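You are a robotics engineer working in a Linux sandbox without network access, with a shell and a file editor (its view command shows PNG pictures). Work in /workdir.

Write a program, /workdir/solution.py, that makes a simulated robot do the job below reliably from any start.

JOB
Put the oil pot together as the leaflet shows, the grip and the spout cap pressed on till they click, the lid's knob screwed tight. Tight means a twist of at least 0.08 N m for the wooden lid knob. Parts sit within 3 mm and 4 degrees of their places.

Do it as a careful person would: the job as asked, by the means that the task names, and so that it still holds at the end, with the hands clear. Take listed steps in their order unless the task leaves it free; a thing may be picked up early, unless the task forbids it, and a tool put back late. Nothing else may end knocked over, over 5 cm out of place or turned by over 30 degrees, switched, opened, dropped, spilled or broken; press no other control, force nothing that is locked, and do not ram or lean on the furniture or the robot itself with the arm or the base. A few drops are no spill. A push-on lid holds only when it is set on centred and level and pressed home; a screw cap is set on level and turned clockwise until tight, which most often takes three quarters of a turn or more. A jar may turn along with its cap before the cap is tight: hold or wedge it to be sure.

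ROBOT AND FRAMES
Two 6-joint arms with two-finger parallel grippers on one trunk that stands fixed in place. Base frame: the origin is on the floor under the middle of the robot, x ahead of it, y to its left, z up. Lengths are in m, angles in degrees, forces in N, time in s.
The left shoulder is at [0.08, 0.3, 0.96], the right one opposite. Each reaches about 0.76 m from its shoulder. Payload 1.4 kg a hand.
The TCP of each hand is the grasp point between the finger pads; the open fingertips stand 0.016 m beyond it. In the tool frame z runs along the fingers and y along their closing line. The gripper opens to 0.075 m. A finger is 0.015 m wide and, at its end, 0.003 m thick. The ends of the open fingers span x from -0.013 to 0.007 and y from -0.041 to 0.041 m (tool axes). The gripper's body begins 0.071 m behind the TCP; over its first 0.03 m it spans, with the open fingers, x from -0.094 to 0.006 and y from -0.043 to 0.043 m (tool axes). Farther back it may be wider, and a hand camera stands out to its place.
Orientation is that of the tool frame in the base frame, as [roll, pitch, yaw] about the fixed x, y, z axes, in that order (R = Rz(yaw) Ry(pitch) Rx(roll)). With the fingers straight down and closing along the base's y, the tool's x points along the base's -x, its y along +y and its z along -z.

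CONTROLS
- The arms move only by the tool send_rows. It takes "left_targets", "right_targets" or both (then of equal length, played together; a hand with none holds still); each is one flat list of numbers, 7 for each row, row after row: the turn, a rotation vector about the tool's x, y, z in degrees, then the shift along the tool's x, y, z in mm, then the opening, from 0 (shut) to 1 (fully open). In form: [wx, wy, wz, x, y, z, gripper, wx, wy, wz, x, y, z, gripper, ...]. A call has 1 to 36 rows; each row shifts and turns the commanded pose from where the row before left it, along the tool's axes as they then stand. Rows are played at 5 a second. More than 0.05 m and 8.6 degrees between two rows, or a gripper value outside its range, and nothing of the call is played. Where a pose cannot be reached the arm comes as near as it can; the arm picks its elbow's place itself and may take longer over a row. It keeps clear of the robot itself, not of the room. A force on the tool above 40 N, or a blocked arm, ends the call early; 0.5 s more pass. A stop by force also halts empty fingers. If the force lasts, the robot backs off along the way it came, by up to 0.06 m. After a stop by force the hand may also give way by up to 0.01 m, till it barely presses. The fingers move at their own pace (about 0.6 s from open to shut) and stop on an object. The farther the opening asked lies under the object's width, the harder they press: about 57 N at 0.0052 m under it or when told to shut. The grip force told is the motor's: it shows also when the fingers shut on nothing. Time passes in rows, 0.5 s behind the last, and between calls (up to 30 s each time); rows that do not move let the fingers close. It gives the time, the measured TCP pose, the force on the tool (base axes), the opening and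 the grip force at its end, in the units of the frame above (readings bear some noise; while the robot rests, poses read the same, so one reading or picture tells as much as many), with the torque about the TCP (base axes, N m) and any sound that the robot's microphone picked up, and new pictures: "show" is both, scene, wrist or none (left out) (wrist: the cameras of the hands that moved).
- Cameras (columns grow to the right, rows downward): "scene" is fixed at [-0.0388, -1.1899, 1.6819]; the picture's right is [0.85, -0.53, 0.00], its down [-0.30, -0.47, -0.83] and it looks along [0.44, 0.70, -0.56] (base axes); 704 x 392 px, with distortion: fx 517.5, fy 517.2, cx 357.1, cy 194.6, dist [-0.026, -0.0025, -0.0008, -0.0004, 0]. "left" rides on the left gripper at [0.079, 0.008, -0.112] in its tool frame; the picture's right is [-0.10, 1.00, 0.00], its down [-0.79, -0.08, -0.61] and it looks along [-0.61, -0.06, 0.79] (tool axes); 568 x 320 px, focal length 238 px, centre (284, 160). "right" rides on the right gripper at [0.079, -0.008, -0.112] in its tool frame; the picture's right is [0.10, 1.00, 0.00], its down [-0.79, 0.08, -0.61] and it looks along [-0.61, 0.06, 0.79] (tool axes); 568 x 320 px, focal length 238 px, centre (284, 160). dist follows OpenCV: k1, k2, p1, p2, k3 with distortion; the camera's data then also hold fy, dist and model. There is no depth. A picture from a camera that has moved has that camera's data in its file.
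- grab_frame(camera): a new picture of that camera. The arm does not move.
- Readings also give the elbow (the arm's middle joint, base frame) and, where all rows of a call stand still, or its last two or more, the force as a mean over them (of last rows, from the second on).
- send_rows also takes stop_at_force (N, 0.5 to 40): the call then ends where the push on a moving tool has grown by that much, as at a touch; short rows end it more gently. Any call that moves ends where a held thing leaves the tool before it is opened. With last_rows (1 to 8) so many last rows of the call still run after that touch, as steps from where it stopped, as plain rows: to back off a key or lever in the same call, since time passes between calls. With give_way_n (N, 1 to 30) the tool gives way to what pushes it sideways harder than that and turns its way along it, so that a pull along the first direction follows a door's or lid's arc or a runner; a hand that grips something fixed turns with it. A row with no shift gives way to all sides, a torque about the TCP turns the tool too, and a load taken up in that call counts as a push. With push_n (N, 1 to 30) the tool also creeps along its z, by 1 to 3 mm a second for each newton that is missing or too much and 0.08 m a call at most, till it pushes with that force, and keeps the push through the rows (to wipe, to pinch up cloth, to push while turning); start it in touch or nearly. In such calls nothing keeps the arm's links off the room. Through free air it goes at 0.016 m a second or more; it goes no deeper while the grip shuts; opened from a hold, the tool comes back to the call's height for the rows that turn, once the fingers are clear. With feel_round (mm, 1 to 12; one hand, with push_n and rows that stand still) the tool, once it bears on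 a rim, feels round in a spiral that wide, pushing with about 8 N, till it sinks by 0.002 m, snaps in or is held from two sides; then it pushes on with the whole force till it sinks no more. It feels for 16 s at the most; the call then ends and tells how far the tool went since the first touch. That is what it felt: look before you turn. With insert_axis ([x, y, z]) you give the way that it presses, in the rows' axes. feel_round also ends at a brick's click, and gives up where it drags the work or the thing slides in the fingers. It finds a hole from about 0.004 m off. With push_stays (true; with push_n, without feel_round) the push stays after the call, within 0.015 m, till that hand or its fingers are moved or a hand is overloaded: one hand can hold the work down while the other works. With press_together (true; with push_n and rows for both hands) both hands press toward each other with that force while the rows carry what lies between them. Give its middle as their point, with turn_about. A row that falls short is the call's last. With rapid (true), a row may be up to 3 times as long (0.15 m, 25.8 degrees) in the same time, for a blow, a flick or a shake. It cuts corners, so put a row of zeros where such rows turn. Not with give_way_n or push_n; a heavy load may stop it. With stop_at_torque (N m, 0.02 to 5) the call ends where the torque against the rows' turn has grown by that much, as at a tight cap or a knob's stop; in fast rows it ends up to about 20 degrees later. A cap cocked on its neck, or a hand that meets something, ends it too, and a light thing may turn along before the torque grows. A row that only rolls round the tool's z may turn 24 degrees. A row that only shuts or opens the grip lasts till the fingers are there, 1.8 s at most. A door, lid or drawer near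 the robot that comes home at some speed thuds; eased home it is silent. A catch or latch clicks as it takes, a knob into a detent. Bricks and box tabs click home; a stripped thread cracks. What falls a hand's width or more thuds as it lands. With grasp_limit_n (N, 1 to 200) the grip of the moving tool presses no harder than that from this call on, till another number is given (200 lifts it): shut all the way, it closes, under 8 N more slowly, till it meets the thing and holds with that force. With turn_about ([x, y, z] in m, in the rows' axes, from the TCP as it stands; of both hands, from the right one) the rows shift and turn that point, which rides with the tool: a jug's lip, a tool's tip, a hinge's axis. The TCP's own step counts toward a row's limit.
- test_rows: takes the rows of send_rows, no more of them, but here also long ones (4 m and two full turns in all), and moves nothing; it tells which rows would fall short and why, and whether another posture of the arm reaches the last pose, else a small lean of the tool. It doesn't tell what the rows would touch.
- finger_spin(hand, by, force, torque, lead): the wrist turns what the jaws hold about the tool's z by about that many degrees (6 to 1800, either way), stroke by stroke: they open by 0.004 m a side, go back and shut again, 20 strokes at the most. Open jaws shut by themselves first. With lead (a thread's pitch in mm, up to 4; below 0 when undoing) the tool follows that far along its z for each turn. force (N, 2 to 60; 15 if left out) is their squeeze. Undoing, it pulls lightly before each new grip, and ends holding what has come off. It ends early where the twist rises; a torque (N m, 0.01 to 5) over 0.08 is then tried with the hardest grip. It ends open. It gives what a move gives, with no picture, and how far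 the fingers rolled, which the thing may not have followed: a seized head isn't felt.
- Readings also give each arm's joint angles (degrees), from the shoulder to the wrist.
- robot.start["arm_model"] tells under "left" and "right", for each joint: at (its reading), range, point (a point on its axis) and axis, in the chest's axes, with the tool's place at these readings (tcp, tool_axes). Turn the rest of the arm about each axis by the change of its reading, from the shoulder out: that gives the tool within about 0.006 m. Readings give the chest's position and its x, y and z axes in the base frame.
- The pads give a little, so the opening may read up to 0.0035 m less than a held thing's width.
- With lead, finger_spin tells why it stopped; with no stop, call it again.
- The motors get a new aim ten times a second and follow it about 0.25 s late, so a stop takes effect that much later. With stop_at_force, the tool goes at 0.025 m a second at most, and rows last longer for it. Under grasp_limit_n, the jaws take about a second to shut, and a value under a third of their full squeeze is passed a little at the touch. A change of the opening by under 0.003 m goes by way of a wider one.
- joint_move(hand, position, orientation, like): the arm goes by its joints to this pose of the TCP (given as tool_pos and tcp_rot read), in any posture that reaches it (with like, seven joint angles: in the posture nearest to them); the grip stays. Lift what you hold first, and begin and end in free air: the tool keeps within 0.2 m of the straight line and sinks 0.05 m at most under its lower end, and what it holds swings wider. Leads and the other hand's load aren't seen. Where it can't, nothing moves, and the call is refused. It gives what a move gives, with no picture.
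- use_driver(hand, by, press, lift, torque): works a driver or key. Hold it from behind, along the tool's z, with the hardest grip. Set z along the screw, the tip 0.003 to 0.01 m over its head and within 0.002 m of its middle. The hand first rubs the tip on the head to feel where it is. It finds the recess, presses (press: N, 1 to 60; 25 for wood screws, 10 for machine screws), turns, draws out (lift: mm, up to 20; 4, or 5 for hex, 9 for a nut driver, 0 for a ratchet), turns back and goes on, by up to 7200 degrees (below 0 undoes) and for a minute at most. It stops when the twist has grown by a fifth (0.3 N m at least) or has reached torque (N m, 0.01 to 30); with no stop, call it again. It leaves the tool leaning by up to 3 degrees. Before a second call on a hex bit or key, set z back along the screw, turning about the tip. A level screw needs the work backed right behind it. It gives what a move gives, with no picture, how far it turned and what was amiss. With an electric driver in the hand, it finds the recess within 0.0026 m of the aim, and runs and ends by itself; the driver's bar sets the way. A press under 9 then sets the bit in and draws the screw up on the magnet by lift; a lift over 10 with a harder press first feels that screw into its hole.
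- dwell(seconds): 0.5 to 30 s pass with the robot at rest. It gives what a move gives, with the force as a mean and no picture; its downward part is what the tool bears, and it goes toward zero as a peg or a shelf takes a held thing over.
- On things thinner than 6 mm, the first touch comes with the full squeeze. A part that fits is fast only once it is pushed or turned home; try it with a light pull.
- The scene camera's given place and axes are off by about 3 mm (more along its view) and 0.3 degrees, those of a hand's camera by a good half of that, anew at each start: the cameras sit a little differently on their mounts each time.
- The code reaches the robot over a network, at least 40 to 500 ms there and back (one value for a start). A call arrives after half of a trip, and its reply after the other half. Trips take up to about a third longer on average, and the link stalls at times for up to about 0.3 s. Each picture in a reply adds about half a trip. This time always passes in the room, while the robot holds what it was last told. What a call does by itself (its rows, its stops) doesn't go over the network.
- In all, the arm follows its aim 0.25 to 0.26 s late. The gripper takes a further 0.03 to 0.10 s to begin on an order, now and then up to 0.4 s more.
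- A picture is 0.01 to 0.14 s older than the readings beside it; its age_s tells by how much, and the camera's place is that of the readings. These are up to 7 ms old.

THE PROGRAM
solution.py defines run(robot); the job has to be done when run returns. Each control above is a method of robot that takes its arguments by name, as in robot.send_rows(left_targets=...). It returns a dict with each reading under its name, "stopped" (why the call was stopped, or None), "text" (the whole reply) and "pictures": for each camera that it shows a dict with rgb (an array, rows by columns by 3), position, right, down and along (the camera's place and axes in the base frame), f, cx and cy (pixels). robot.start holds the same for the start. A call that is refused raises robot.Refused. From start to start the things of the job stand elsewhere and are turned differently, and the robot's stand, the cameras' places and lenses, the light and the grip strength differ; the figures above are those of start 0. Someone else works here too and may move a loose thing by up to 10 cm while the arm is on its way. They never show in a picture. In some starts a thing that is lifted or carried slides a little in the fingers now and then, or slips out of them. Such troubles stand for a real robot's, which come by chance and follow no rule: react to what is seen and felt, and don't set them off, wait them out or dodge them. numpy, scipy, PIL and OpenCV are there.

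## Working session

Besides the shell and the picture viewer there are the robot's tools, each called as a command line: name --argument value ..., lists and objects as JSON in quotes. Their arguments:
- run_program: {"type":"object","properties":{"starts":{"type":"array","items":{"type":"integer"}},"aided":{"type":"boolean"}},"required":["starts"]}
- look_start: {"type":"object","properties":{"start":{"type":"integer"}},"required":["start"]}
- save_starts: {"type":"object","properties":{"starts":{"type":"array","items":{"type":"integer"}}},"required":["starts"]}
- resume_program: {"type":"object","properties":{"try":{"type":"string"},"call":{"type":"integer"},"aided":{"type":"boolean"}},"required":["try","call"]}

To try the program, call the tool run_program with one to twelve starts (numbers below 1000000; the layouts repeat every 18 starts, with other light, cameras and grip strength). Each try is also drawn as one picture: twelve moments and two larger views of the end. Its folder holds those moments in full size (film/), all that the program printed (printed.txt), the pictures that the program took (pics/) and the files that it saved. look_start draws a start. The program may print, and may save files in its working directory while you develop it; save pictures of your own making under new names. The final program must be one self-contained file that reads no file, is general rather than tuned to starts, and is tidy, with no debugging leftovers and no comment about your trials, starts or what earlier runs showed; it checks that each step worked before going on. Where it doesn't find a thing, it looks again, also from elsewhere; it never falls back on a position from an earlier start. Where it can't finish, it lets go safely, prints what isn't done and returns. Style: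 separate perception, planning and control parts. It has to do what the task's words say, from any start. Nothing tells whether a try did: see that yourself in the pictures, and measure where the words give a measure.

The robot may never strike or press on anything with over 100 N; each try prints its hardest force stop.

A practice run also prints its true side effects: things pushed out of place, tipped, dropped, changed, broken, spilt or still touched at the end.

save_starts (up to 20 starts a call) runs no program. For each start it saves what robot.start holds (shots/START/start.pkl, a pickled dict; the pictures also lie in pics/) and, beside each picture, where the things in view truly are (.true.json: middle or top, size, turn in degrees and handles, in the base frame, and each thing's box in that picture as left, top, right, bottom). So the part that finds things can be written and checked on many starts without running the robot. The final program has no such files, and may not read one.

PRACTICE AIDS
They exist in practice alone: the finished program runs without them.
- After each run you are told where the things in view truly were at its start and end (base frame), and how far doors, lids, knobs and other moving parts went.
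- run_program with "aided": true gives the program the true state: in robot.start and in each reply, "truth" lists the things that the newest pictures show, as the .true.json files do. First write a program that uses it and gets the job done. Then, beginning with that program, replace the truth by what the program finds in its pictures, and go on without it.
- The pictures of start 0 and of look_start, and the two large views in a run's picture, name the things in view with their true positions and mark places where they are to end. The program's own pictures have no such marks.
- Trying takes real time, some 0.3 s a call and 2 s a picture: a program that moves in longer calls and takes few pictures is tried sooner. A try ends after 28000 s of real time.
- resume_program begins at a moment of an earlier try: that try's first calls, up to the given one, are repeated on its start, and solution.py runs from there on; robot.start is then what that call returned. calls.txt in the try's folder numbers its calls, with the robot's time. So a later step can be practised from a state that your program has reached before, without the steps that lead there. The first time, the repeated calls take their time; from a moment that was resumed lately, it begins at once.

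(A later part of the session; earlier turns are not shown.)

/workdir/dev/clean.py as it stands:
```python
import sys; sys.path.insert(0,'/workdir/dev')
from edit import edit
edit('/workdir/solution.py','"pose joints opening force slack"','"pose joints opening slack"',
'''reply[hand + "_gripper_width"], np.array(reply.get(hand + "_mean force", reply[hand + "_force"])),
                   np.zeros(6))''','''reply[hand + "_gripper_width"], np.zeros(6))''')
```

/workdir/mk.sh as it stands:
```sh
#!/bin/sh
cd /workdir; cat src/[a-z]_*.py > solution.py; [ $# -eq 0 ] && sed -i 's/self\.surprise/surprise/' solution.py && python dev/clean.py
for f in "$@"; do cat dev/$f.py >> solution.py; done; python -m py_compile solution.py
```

```bash
cd /workdir && ./mk.sh && rm -rf src_031 && cp -r src src_031 && cp solution.py solution_031.py && md5sum solution.py && wc -l solution.py && sed -n 1,700p solution.py
```

```text
aed9f35bb9e7914ead5b8be8486b13ec  solution.py
2354 solution.py
"""Assemble the strainer oil pot in the leaflet's order.

Geometry:   rigid transforms, the arms' kinematics and the shapes of the parts.
Perception: fits the shapes to picture edges; one filter holds the parts' poses and the arms' errors.
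Planning:   chooses hands, grasps and paths that are in reach and clear of things.
Control:    moves the hands, and carries out and checks the steps of the job.
"""
import contextlib
import copy
import functools
import itertools
import re
from collections import namedtuple

import cv2
import numpy as np
from scipy.ndimage import gaussian_filter1d, maximum_filter1d
from scipy.spatial import ConvexHull, cKDTree
from scipy.spatial.transform import Rotation

# ======================================================================================
# Geometry
# ======================================================================================

MM = 0.001
DEG = np.pi / 180
UP = np.array([0.0, 0.0, 1.0])
HANDS = ("left", "right")
FULL_OPENING = 0.075
BOARD_TOP = 0.788
COUNTER_TOP = 0.780

# What the job allows and asks.
ALLOWED_SHIFT = 3 * MM
ALLOWED_TURN = 4 * DEG
TIGHT_TWIST = 0.08
SNUG_TWIST = 0.05


def skew(v):
    return np.array([[0.0, -v[2], v[1]], [v[2], 0.0, -v[0]], [-v[1], v[0], 0.0]])


def rotation(vector):
    return cv2.Rodrigues(np.asarray(vector, float))[0]


def rotation_vector(matrix):
    return Rotation.from_matrix(matrix).as_rotvec()


def frame(position=(0.0, 0.0, 0.0), axes=np.eye(3)):
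    pose = np.eye(4)
    pose[:3, :3], pose[:3, 3] = axes, position
    return pose


def upright(position, yaw=0.0):
    return frame(position, rotation(UP * yaw))


def inverse(pose):
    return frame(-pose[:3, :3].T @ pose[:3, 3], pose[:3, :3].T)


def apply(pose, points):
    return np.asarray(points) @ pose[:3, :3].T + pose[:3, 3]


def step_to_pose(step):
    return frame(step[:3], rotation(step[3:]))


def pose_to_step(pose):
    return np.r_[pose[:3, 3], rotation_vector(pose[:3, :3])]


def adjoint(pose):
    """Carries a small shift and turn from the pose's own axes to those of its parent."""
    axes = pose[:3, :3]
    return np.block([[axes, skew(pose[:3, 3]) @ axes], [np.zeros((3, 3)), axes]])


def shifted(pose, shift):
    return frame(pose[:3, 3] + shift, pose[:3, :3])


def raised(pose, height):
    return shifted(pose, UP * height)


def turned(pose, centre, angle):
    """The pose turned about the upright axis through the centre."""
    return upright(centre, angle) @ shifted(pose, -centre)


def yaw_of(pose):
    return np.arctan2(pose[1, 0] - pose[0, 1], pose[0, 0] + pose[1, 1])


def tilt_of(pose):
    return np.arccos(np.clip(pose[2, 2], -1, 1))


def wrapped(angle):
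    return (angle + np.pi) % (2 * np.pi) - np.pi


def length(vectors):
    return np.linalg.norm(vectors, axis=-1)


def other_hand(hand):
    return HANDS[1 - HANDS.index(hand)]


class Chain:
    """Forward and inverse kinematics of one arm, from the model that the robot gives."""

    JOINTS = [0, 1, 3, 4, 5, 6]

    def __init__(self, start, hand):
        model = start["arm_model"][hand]
        chest = frame(start["chest position"], np.transpose(start["chest axes"]))
        self.home = np.radians(model["at"])[self.JOINTS]
        self.limits = np.radians(model["range"])[self.JOINTS]
        self.limits[2, 0] = 24 * DEG  # the elbow stays short of straight
        self.points = apply(chest, model["point"])[self.JOINTS]
        axes = np.array(model["axis"])[self.JOINTS] @ chest[:3, :3].T
        self.axes = axes / length(axes)[:, None]
        self.tool = step_to_pose(pose_to_step(chest @ frame(model["tcp"], np.transpose(model["tool_axes"]))))
        self.base = self.points[0]
        wrist = self.points[5] + self.axes[5] * (self.axes[5] @ (self.points[4] - self.points[5]))
        self.wrist = apply(inverse(self.tool), wrist)
        self.links = length(np.diff([*self.points[1:4], wrist], axis=0))
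        self.signs = np.sign(self.angles(self.forward(self.home + 0.05)[0]) - self.angles(self.tool))
        self.zero = self.home - self.signs * self.angles(self.tool)

    def forward(self, joints):
        """The tool's pose, and each joint's twist and place in the base frame."""
        turn, shift = np.eye(3), np.zeros(3)
        points, axes = np.empty((6, 3)), np.empty((6, 3))
        for i in range(6):
            points[i], axes[i] = turn @ self.points[i] + shift, turn @ self.axes[i]
            turn = turn @ rotation(self.axes[i] * (joints[i] - self.home[i]))
            shift = points[i] - turn @ self.points[i]
        return frame(shift, turn) @ self.tool, np.vstack([np.cross(points, axes).T, axes.T]), points

    def bearing(self, point):
        return np.arctan2(point[1] - self.base[1], point[0] - self.base[0])

    def solve(self, pose):
        """Joint angles that give this pose; out of reach, those of the arm stretched toward it."""
        return self.zero + self.signs * self.angles(pose)

    def angles(self, pose):
        upper, fore, last = self.links
        wrist, shoulder = apply(pose, self.wrist) - self.base, self.points[1] - self.base
        bearing = np.arctan2(wrist[1], wrist[0])
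        out, side, up = rotation(-UP * bearing) @ pose[:3, :3]
        pitch = np.arctan2(-up[2], out[2])
        hinge = -np.sin(pitch) * out - np.cos(pitch) * up
        ahead = length(wrist[:2]) - length(shoulder[:2]) - last * np.cos(pitch)
        above = wrist[2] - shoulder[2] + last * np.sin(pitch)
        bend = np.arccos(np.clip((ahead ** 2 + above ** 2 - upper ** 2 - fore ** 2) / (2 * upper * fore), -1, 1))
        stoop = np.arctan2(ahead, above) - np.arctan2(fore * np.sin(bend), upper + fore * np.cos(bend))
        return np.array([bearing, stoop, bend, pitch - stoop - bend, np.arcsin(np.clip(side[2], -1, 1)),
                         np.arctan2(hinge[1], hinge[0])])

    def room(self, joints):
        """How far the joints are from their nearest limit."""
        return min((joints - self.limits[:, 0]).min(), (self.limits[:, 1] - joints).min())


BOARD, RED, WOOD, CREAM, STEEL, BLACK, HOLE, ROOM = range(8)


class Shape:
    """A part as turned profiles about upright axes, level plates and a thin red ring, given in mm.

    The part's origin is the middle of its foot. A profile is (x of its axis, corners); it runs
    outward along the bottom and back along the top, each corner being (radius, height, material
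    of the face that ends there). A plate is (x from, x to, y from, y to, height).
    A ring is (radius, height, width).
    """

    def __init__(self, profiles, plates=(), ring=None):
        faces = [(x, a[0], a[1], b[0] - a[0], b[1] - a[1] or 0.05, b[2])
                 for x, corners in profiles for a, b in zip(corners, corners[1:])]
        self.x, self.r, self.z, self.dr, self.dz = np.array(faces)[:, :5].T * MM
        self.material = np.array(faces)[:, 5].astype(int)
        self.plates = np.reshape(plates, (-1, 5)) * MM
        self.ring = None if ring is None else np.array(ring) * MM
        self.radius = self.r.max()
        self.height = (self.z + self.dz).max()
        self.extent = max((np.abs(self.x) + self.r).max(), np.abs(self.plates[:, :4]).max(initial=0) + MM)
        self.design = profiles, plates, ring
        self.body = Shape([item for item in profiles if item[0] == 0], ring=ring) if plates else self

    def carrying(self, riders):
        """The shape together with the round bodies of others, each given with the place (m) of its foot."""
        profiles, plates, ring = self.design
        more = [(round(foot[0] / MM, 1), [(r, z + foot[2] / MM, material) for r, z, material in rider.design[0][0][1]])
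                for rider, foot in riders]
        return Shape(profiles + more, plates, ring)

    def distance(self, points):
        """How far the points are from the shape's skin."""
        out, up = np.hypot(points[:, :1] - self.x, points[:, 1:2]) - self.r, points[:, 2:] - self.z
        along = np.clip((out * self.dr + up * self.dz) / (self.dr ** 2 + self.dz ** 2), 0, 1)
        nearest = np.hypot(out - along * self.dr, up - along * self.dz).min(1)
        for x0, x1, y0, y1, z in self.plates:
            nearest = np.minimum(nearest, length(points - np.clip(points, [x0, y0, z], [x1, y1, z])))
        return nearest

    def skin(self, count=24):
        """Points on the shape's rims and corners."""
        angle = np.linspace(0, 2 * np.pi, count, endpoint=False)[:, None]
        rims = np.stack([self.x + self.r * np.cos(angle), self.r * np.sin(angle), self.z + 0 * angle], -1)
        corners = [(x, y, plate[4]) for plate in self.plates for x in plate[:2] for y in plate[2:4]]
        return np.vstack([rims.reshape(-1, 3), np.reshape(corners, (-1, 3))])

    def cast(self, origin, rays):
        """How far along each ray it first meets the shape, and the material there."""
        depth, material = np.full(len(rays), np.inf), np.full(len(rays), BOARD)
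        to_middle = UP * self.height / 2 - origin
        close = length(np.cross(rays, to_middle)) < length(rays) * np.hypot(self.extent, self.height / 2)
        if not close.any():
            return depth, material
        dx, dy, dz = rays[close].T[:, :, None]
        ox, oy, oz = origin[0] - self.x, origin[1], origin[2] - self.z
        slope = self.dr / self.dz
        radius = self.r + slope * oz
        a = dx * dx + dy * dy - (slope * dz) ** 2
        b = ox * dx + oy * dy - radius * slope * dz
        with np.errstate(invalid="ignore", divide="ignore"):
            root = np.sqrt(b * b - a * (ox * ox + oy * oy - radius * radius))
            t = np.stack([(-b - root) / a, (-b + root) / a])
            along = (oz + t * dz) / self.dz
            t = np.where((t > 0) & (along >= 0) & (along <= 1), t, np.inf).min(0)
            flat = (self.plates[:, 4] - origin[2]) / dz
        px, py = origin[0] + flat * dx, origin[1] + flat * dy
        x0, x1, y0, y1 = self.plates[:, :4].T
        t = np.hstack([t, np.where((flat > 0) & (px > x0) & (px < x1) & (py > y0) & (py < y1), flat, np.inf)])
        depth[close] = t.min(1)
        material[close] = np.r_[self.material, [STEEL] * len(self.plates)][t.argmin(1)]
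        return depth, np.where(np.isfinite(depth), material, BOARD)

    def outline(self, eye, spacing):
        """Points and tangents of all that may show as an edge from the eye, and which lie on the ring."""
        normal = np.stack([self.dz, -self.dr]) / np.hypot(self.dr, self.dz)
        pieces = []

        def circle(x, r, z):
            angle = np.linspace(0, 2 * np.pi, max(8, int(2 * np.pi * r / spacing)), endpoint=False)
            out = np.c_[np.cos(angle), np.sin(angle), 0 * angle]
            return r * out + [x, 0, z], out

        def line(a, b):
            count = int(round(length(b - a) / spacing))
            share = (np.arange(count)[:, None] + 0.5) / max(count, 1)
            pieces.append((a + share * (b - a), np.tile((b - a) / length(b - a), (count, 1))))

        for i, (x, r, z) in enumerate(zip(self.x, self.r, self.z)):
            if r > 0 and (self.ring is None or length(self.ring[:2] - [r, z]) > self.ring[2]):
                points, out = circle(x, r, z)
                outward, upward = ((eye - points) * out).sum(1), eye[2] - z
                before, after = (normal[0, k] * outward + normal[1, k] * upward > 0 for k in (i - 1, i))
                marked = self.material[i] != self.material[i - 1] or normal[:, i] @ normal[:, i - 1] < 0.85
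                glancing = r + self.dr[i] == 0 and upward < 0.45 * length(eye[:2])  # such a top may mirror the light
                keep = (before != after) & ~(after & glancing) | (before & marked)
                pieces.append((points[keep], np.cross(UP, out[keep])))
            if abs(normal[0, i]) > 0.05:
                cosine = (r - normal[1, i] * (eye[2] - z) / normal[0, i]) / np.hypot(eye[0] - x, eye[1])
                for side in (-1, 1) if abs(cosine) < 1 else ():
                    angle = np.arctan2(eye[1], eye[0] - x) + side * np.arccos(cosine)
                    out = np.array([np.cos(angle), np.sin(angle), 0])
                    line(r * out + [x, 0, z], (r + self.dr[i]) * out + [x, 0, z + self.dz[i]])
        for x0, x1, y0, y1, z in self.plates:
            corners = np.array([[x0, y0, z], [x1, y0, z], [x1, y1, z], [x0, y1, z]])
            for k in range(4):
                line(corners[k - 1], corners[k])
        plain = sum(len(piece[0]) for piece in pieces)
        if self.ring is not None:
            points, out = circle(0, *self.ring[:2])
            pieces.append((points, np.cross(UP, out)))
        points, tangents = (np.vstack(column) for column in zip(*pieces))
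        return points, tangents, np.arange(len(points)) >= plain


def profile(material, *corners, x=0):
    return x, [(corner + (material,))[:3] for corner in corners]


def bore(radius, depth):
    return (0, depth), (radius, depth, HOLE), (radius, 0, HOLE)


SHAPES = {
    "pot": Shape([profile(CREAM, (0, 0), (55, 0), (57.9, 3), (57.9, 99), (56, 99), (56, 3), (0, 3)),
                  profile(STEEL, (0, 0), (4.6, 0), (4.6, 17), (12, 17), (12, 21.6), (4.8, 21.6), (4.8, 60.4),
                          (0, 60.4), x=97),
                  profile(CREAM, (0, 60), (7.6, 60), (7.6, 78.3), (11, 78.3), (11, 82.3), (7, 82.3), (7, 91.5),
                          (5.6, 93.3), (4.4, 93.3), (0, 93.3, BLACK), x=-84.2)],
                 plates=[(57, 88, -8, 8, 19.3)], ring=(57, 98.9, 3)),
    "cup": Shape([profile(RED, (0, 0), (30.4, 0), (30.4, 32), (51.4, 32), (52.6, 33.7), (52.6, 57.6), (59.6, 57.6),
                          (59.6, 58.6), (51.4, 58.6), (51.4, 78), (50.6, 78), (50.6, 32.6), (30, 32.4), (30, 1),
                          (0, 1))]),
    "cartridge": Shape([profile(CREAM, (0, 0), (25, 0), (27.9, 2), (27.9, 9), (27.9, 34.3, BLACK), (27.9, 40.5),
                                (0, 40.5))]),
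    "strainer": Shape([profile(STEEL, (0, 0), (29.5, 0), (48.4, 23), (55.5, 23), (55.5, 23.7), (47.6, 23.7),
                               (30.9, 2.2), (0, 2.2))], plates=[(-11.2, 11.2, -82.4, -54, 23.7)]),
    "grip": Shape([profile(WOOD, *bore(5, 40), (13.9, 0), (13.9, 60.8), (9.1, 66), (0, 66))]),
    "knob": Shape([profile(WOOD, *bore(3, 10), (10.6, 0), (10.6, 12), (16.9, 13), (16.9, 22), (13, 26), (0, 26))]),
    "cap": Shape([profile(RED, *bore(7.5, 12), (10.9, 0), (10.9, 15.7), (9.1, 18), (0, 18))]),
    "lid": Shape([profile(CREAM, (0, 0), (43, 0), (43, 8.1), (55.4, 8.1), (11.7, 16.3), (11.7, 25.6, STEEL),
                          (2.8, 25.6, STEEL), (2.8, 35, STEEL), (0, 35, STEEL))], ring=(55.4, 8.1, 2)),
}

# Where each part goes, in the leaflet's order: on which part, the place of its foot there, how far it slides in,
# and how proud it may seem to stand once it is set on.
Seat = namedtuple("Seat", "carrier foot depth proud")
SEATS = {name: Seat(carrier, np.array([x, 0, z]) * MM, depth * MM, proud * MM) for name, carrier, x, z, depth, proud in (
    ("grip", "pot", 97, 21.6, 39, 3), ("cap", "pot", -84.2, 82.3, 11, 3), ("cup", "pot", 0, 44, 56, 4),
< truncated lines 327-432 >
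...of its colour cast, with its lens and the readings that go with it."""

    def __init__(self, camera, picture, readings, last_cast):
        self.camera, self.readings = camera, readings
        rgb = np.ascontiguousarray(picture["rgb"], np.uint8)
        self.cast = colour_cast(rgb, last_cast)
        unclipped = np.clip((255.0 - rgb.min(-1, keepdims=True)) / 40, 0, 1)
        self.rgb = np.clip(rgb * np.exp(self.cast * unclipped * [-1, 0, 1]), 0, 255).round().astype(np.uint8)
        self.size = np.array(self.rgb.shape[1::-1])
        self.focal = np.array([picture["f"], picture.get("fy", picture["f"])])
        self.centre = np.array([picture["cx"], picture["cy"]]) - 0.5
        self.distortion = picture.get("dist")
        axes = np.column_stack([picture["right"], picture["down"], picture["along"]])
        self.told_pose = step_to_pose(pose_to_step(frame(picture["position"], axes)))

    def project(self, points):
        """Pixels of points given in the camera's axes."""
        xy = points[..., :2] / np.maximum(points[..., 2:], 0.005)
        if self.distortion is not None:
            k1, k2, p1, p2, k3 = self.distortion
            xy = np.clip(xy, -1.8, 1.8)
            x, y, r2 = xy[..., 0], xy[..., 1], (xy ** 2).sum(-1)
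            bounded = np.minimum(r2, 3.0)
            gain = 1 + bounded * (k1 + bounded * (k2 + bounded * k3))
            xy = np.stack([x * gain + 2 * p1 * x * y + p2 * (r2 + 2 * x * x),
                           y * gain + 2 * p2 * x * y + p1 * (r2 + 2 * y * y)], -1)
        return xy * self.focal + self.centre

    def rays(self, pixels):
        """Directions, in the camera's axes, of these pixels."""
        rays = np.c_[(pixels - self.centre) / self.focal, np.ones(len(pixels))]
        for _ in range(4):
            rays[:, :2] += (pixels - self.project(rays)) / self.focal
        return rays

    def lattice(self, spacing):
        """Pixels spread evenly over the picture, as rows by columns by 2."""
        return np.stack(np.meshgrid(*(np.arange(0, size, spacing) + (spacing - 1) / 2 for size in self.size)), -1)

    def shows(self, pixels):
        return ((pixels > 2) & (pixels < self.size - 3)).all(-1)

    def colours(self, pixels):
        """Colours at a two-dimensional array of pixels."""
        colours = cv2.remap(self.rgb, pixels.astype(np.float32), None, cv2.INTER_LINEAR, borderMode=cv2.BORDER_REPLICATE)
        return colours.astype(np.float32)


def cast_all(placed, rays):
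    """Depth and material of the nearest of the (shape, pose in the camera) along each ray."""
    hits = [shape.cast(inverse(pose)[:3, 3], rays @ pose[:3, :3]) for shape, pose in placed]
    depth, material = (np.array(column) for column in zip(*hits))
    return depth.min(0), material[depth.argmin(0), np.arange(len(rays))]


def visible_edges(view, shape, pose, others, beyond=0.0):
    """The edges that the shape shows at this pose in the camera, with the materials on their two sides."""
    pixel = max(pose[2, 3], 0.08) / view.focal[0]
    outline = shape.outline(inverse(pose)[:3, 3], 2.5 * pixel)
    points, tangents, ring = (column[length(outline[0][:, :2]) >= beyond] for column in outline)
    seen, tangents = apply(pose, points), tangents @ pose[:3, :3].T
    across = np.cross(tangents, seen)
    across /= length(across)[:, None]
    depth, material = cast_all([(shape, pose)] + others, np.vstack([seen - 1e-4 * across, seen + 1e-4 * across]))
    buried = ((1 - depth.reshape(2, -1)) * length(seen)).min(0)
    keep = (buried < np.where(ring, 3, 0.5) * MM) & (seen[:, 2] > 0.04)
    pixels = view.project(seen)
    along = view.project(seen + 1e-4 * tangents) - pixels
    sideways = (view.project(seen + 1e-4 * across) - pixels) / 1e-4
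    normals = along[:, ::-1] * [1, -1] / (length(along)[:, None] + 1e-12)
    scale = (normals * sideways).sum(1)
    edges = Edges(points, pixels, normals * np.sign(scale)[:, None], material.reshape(2, -1).T, ring, np.abs(scale))
    return select(edges, keep)


def select(edges, keep):
    return Edges(*(column[keep] for column in edges))


def expected_steps(edges):
    """Signs of the steps in hue and in lightness across each edge, 0 where they are not known."""
    change = HUE[edges.sides[:, 1]] - HUE[edges.sides[:, 0]]
    hole = edges.sides == HOLE
    darker = hole | (edges.sides == BLACK) & (edges.sides[:, ::-1] == CREAM)
    return np.sign(change) * (np.abs(change) > 0.2) * ~(edges.ring | hole.any(1)), 1.0 * darker[:, 0] - darker[:, 1]


def is_telling(edges):
    hue_sign, light_sign = expected_steps(edges)
    return (hue_sign != 0) | (light_sign != 0) | edges.ring


def edge_strength(edges, before, middle, after):
    """From 0 to 1, how well the colours across each edge (edges by trials by 3) match what it should show."""
    hue_sign, light_sign = (sign[:, None] for sign in expected_steps(edges))
    hue_before, hue_after = hue(before), hue(after)
    light_step = lightness(after) - lightness(before)
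    warm = HUE[edges.sides].max(1)[:, None]
    warm_seen = np.maximum(hue_before, hue_after)
    by_hue = np.clip(hue_sign * (hue_after - hue_before) / (0.14 + 0.22 * warm) - 0.3, 0, 1)
    by_hue *= np.where(warm > 0.2, warm_seen > 0.1 * warm, np.abs(warm_seen) < 0.28)
    by_light = np.clip(light_sign * light_step / 0.4 - 0.3, 0, 1)
    by_shade = np.clip(np.abs(light_step) / 0.25 - 0.25, 0, 0.7)
    redder = (hue(middle) - warm_seen) * (0.5 + middle[..., 1] / 150)  # glare makes the ring pale
    by_ring = np.clip(redder / 0.06 - 0.2, 0, 1) * (hue(middle) > -0.06)
    return np.where(edges.ring[:, None], by_ring, np.where(hue_sign, by_hue, np.where(light_sign, by_light, by_shade)))


def edge_candidates(view, shape, edges, reach):
    """Offsets (px) along each edge's normal at which the picture has such an edge, and their strengths."""
    pad = 10
    offsets = np.arange(-2 * reach - pad, 2 * reach + pad + 1) / 2
    across = edges.pixels[:, None] + offsets[:, None] * edges.normals[:, None]
    along = (edges.normals[:, ::-1] * [1, -1])[:, None]
    colours = sum(view.colours(across + k * along) for k in (-1, 0, 1)) / 3
    slopes = gaussian_filter1d(colours, 1.3, axis=1, order=1)
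    colours = gaussian_filter1d(colours, 0.7, axis=1)
    rows, columns = np.arange(len(across))[:, None], np.arange(pad - 1, len(offsets) - pad + 1)
    response = length(slopes)[:, columns]
    half = np.zeros((len(across), 1), int)
    if edges.ring.any():
        half[edges.ring, 0] = np.clip(np.round(edges.scale[edges.ring] * shape.ring[2]), 2, 5)
        redder = slopes[..., 0] - slopes[..., 1]
        both = np.sqrt(np.maximum(redder[rows, columns - half], 0) * np.maximum(-redder[rows, columns + half], 0))
        response = np.where(edges.ring[:, None], both, response)
    left, middle, right = response[:, :-2], response[:, 1:-1], response[:, 2:]
    peak = (middle > left) & (middle >= right)
    columns = columns[1:-1]
    before, after = colours[rows, columns - half - 3], colours[rows, columns + half + 3]
    strength = edge_strength(edges, before, colours[:, columns], after)
    return offsets[columns] + peak * 0.25 * (right - left) / np.maximum(2 * middle - left - right, 1e-6), strength * peak


def pose_jacobian(view, pose, edges):
    """How each edge moves along its normal (px) with a shift and turn of the part in its own axes."""
    seen = apply(pose, edges.points)
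    slope = np.stack([((view.project(seen + 1e-5 * axis) - edges.pixels) * edges.normals).sum(1)
                      for axis in pose[:3, :3].T], 1) / 1e-5
    return np.hstack([slope, np.cross(edges.points, slope)])


def best_shift(edges, telling, strength, reach):
    """Each edge's offset (px) under the shift of the whole outline that meets most candidates."""
    grid = np.array(list(itertools.product(np.arange(-reach, reach + 1), repeat=2)))
    grid = grid[length(grid) <= reach]
    blurred = gaussian_filter1d(maximum_filter1d(strength[telling], 5, axis=1), 1.5, axis=1)
    index = np.round(2 * (edges.normals[telling] @ grid.T + reach)).astype(int)
    score = np.take_along_axis(blurred, index, 1).sum(0) * (1 - 0.15 * length(grid) / reach)
    return edges.normals @ grid[score.argmax()]


def fit_shape(view, shape, guess, covariance, others, reach, sure=False, beyond=0.0):
    """Fits the shape's pose in the camera to the picture, starting within reach (px) of the guess.

    Where the part is sure to be there, mere changes of shade will do if it shows few edges of colour.
    Only what lies beyond the given distance from the part's axis is fitted.
    """
    prior = np.zeros((7, 7))
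    prior[:6, :6], prior[6, 6] = np.linalg.inv(covariance), 1 / 0.2 ** 2  # the last is the outline's bleed, px
    pose = guess
    for stage, widths in enumerate(((3.0, 2.5, 2.0, 1.5), (1.5, 1.1, 0.8), (0.8, 0.7, 0.7))):
        edges = visible_edges(view, shape, pose, others, beyond)
        edges = select(edges, view.shows(edges.pixels))
        telling = is_telling(edges)
        telling |= sure and telling.sum() < 0.2 * len(telling)
        if telling.sum() < 8:
            return None
        offsets, strength = edge_candidates(view, shape, edges, reach + 3 if stage == 0 else 5)
        jacobian = np.c_[pose_jacobian(view, pose, edges), expected_steps(edges)[0]]
        to_guess = np.r_[pose_to_step(inverse(pose) @ guess), 0]
        expected = best_shift(edges, telling, strength[:, 6:-6], reach) if stage == 0 else np.zeros(len(telling))
        trust = np.where(edges.ring, 2.0, np.where(telling, 1.0, 0.5 * (stage > 0))) / 0.7 ** 2
        for width in widths:
            nearness = np.exp(-0.5 * ((offsets - expected[:, None]) / width) ** 2)
            liking = strength * nearness
            found = offsets[np.arange(len(offsets)), liking.argmax(1)]
            weighted = jacobian.T * liking.max(1) * trust / max(1.0, width ** 2)
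            information, gradient = weighted @ jacobian, weighted @ found
            step = np.linalg.solve(information + prior, gradient + prior @ to_guess)
            expected = jacobian @ step
        pose = pose @ step_to_pose(step[:6])
    met = telling & (liking.max(1) > 0.25)
    glare = is_glaring(view.colours(edges.pixels[:, None] + edges.normals[:, None] * [[-2], [2]])).any(1)
    sought = np.where(edges.ring & glare & ~met, 0.3, telling).sum()
    likeness = (nearness * (strength > 0.1)).max(1).sum() / (len(met) + 5)  # by all edges, even faint ones
    gradient = gradient - information[:, :6] @ step[:6]
    bleed = information[:6, 6] / (information[6, 6] + prior[6, 6])
    return Fit(pose, information[:6, :6] - np.outer(bleed, information[6, :6]), gradient[:6] - bleed * gradient[6],
               met.sum() / sought, met.sum(), sought, likeness)


def face_spots(shape, pose, others):
    """Points (camera's axes) spread over what the shape shows of itself, and their materials."""
    skin = apply(pose, shape.skin(12))
    flat = skin[:, :2] / np.maximum(skin[:, 2:], 0.02)
    shares = np.array(list(itertools.product(np.linspace(0.16, 0.84, 6), repeat=2)))
    rays = np.c_[flat.min(0) + shares * np.ptp(flat, axis=0), np.ones(len(shares))]
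    depth, material = cast_all([(shape, pose)], rays)
    keep = depth < (cast_all(others, rays)[0] if others else np.inf)
    return rays[keep] * depth[keep, None], material[keep]


def looks_like(materials, colours):
    """Whether the colours (spots by trials by 3) may be those of the spots' materials."""
    red, yellow = hue(colours), yellowness(colours)
    grey, bright = np.abs(red - 0.05) < 0.22, colours.mean(-1)
    pink = (red > 0.13) & (yellow < 0.3 * red) & (bright > 100)
    tests = np.stack([red < -0.17, (red > 0.4) & (red > 1.3 * yellow) | pink,
                      (red > 0.16) & (red < 0.8) & (yellow > 0.6 * red),
                      grey & (bright > 45), grey & (yellow < 0.28), grey & (bright < 85), red > -0.17])
    return tests[materials, np.arange(len(materials))]


def edge_evidence(view, shape, edges):
    """How strongly the picture speaks for these edges or, below 0, against them."""
    offsets, strength = edge_candidates(view, shape, edges, 2)
    strength = (strength * (1 - 0.1 * offsets ** 2)).max(1)
    inside = edges.pixels + edges.normals * np.where(edges.sides[:, :1] == ROOM, 2.5, -2.5)
    own = looks_like(edges.sides.min(1, initial=HOLE), view.colours(inside[:, None]))[:, 0]
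    credible = own | (edges.sides != ROOM).all(1)  # the room is full of other things' edges
    return np.where(is_telling(edges), strength - 0.2, 0.6 * (strength * credible - 0.25)).sum()


def colour_share(view, shape, pose, others):
    """The share of the shape's face that has its colours, and the share that is in sight."""
    spots, materials = face_spots(shape, pose, others)
    pixels = view.project(spots)
    shown = view.shows(pixels)
    if not shown.any():
        return 0.0, 0.0
    matches = looks_like(materials, view.colours(pixels[:, None]))[shown]
    return matches.mean(), shown.sum() / len(face_spots(shape, pose, [])[0])


def score_shifts(view, shape, pose, shifts, is_free):
    """How well the picture shows the shape at each of many small shifts (camera's axes) of its pose."""
    scores = np.zeros(len(shifts))
    spots, materials = face_spots(shape, pose, [])
    if len(spots) < 8:
        return scores
    pixels = view.project(spots[:, None] + shifts)
    free = is_free(pixels)
    coloured = (looks_like(materials, view.colours(pixels)) & free).sum(0) / np.maximum(free.sum(0), 1)
    likely = (free.mean(0) > 0.55) & (coloured > 0.65)
    if not likely.any():
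        return scores
    edges = visible_edges(view, shape, pose, [])
    telling = np.flatnonzero(is_telling(edges))
    if len(telling) < 8:
        return scores
    edges = select(edges, telling[::1 + len(telling) // 50])
    pixels = view.project(apply(pose, edges.points)[:, None] + shifts[likely])
    free, normals = is_free(pixels), edges.normals[:, None] * np.where(edges.ring, 1.3, 0.8)[:, None, None]
    before, after = view.colours(pixels - 3 * normals), view.colours(pixels + 3 * normals)
    strength = np.max([edge_strength(edges, before, view.colours(pixels + k * normals), after) for k in (-1, 0, 1)], 0)
    scores[likely] = coloured[likely] * (strength * free).sum(0) / (0.8 * free.sum(0) + 0.2 * len(free))
    return scores


# ======================================================================================
# Perception: where the hands, the cameras and the parts truly are
# ======================================================================================

Reading = namedtuple("Reading", "pose joints opening slack")


def read_hand(reply, hand):
    axes = Rotation.from_euler("xyz", reply[hand + "_tcp_rot"], degrees=True).as_matrix()
    return Reading(frame(reply[hand + "_tool_pos"], axes), np.radians(reply[hand + "_joint angles"])[Chain.JOINTS],
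                   reply[hand + "_gripper_width"], np.zeros(6))
```

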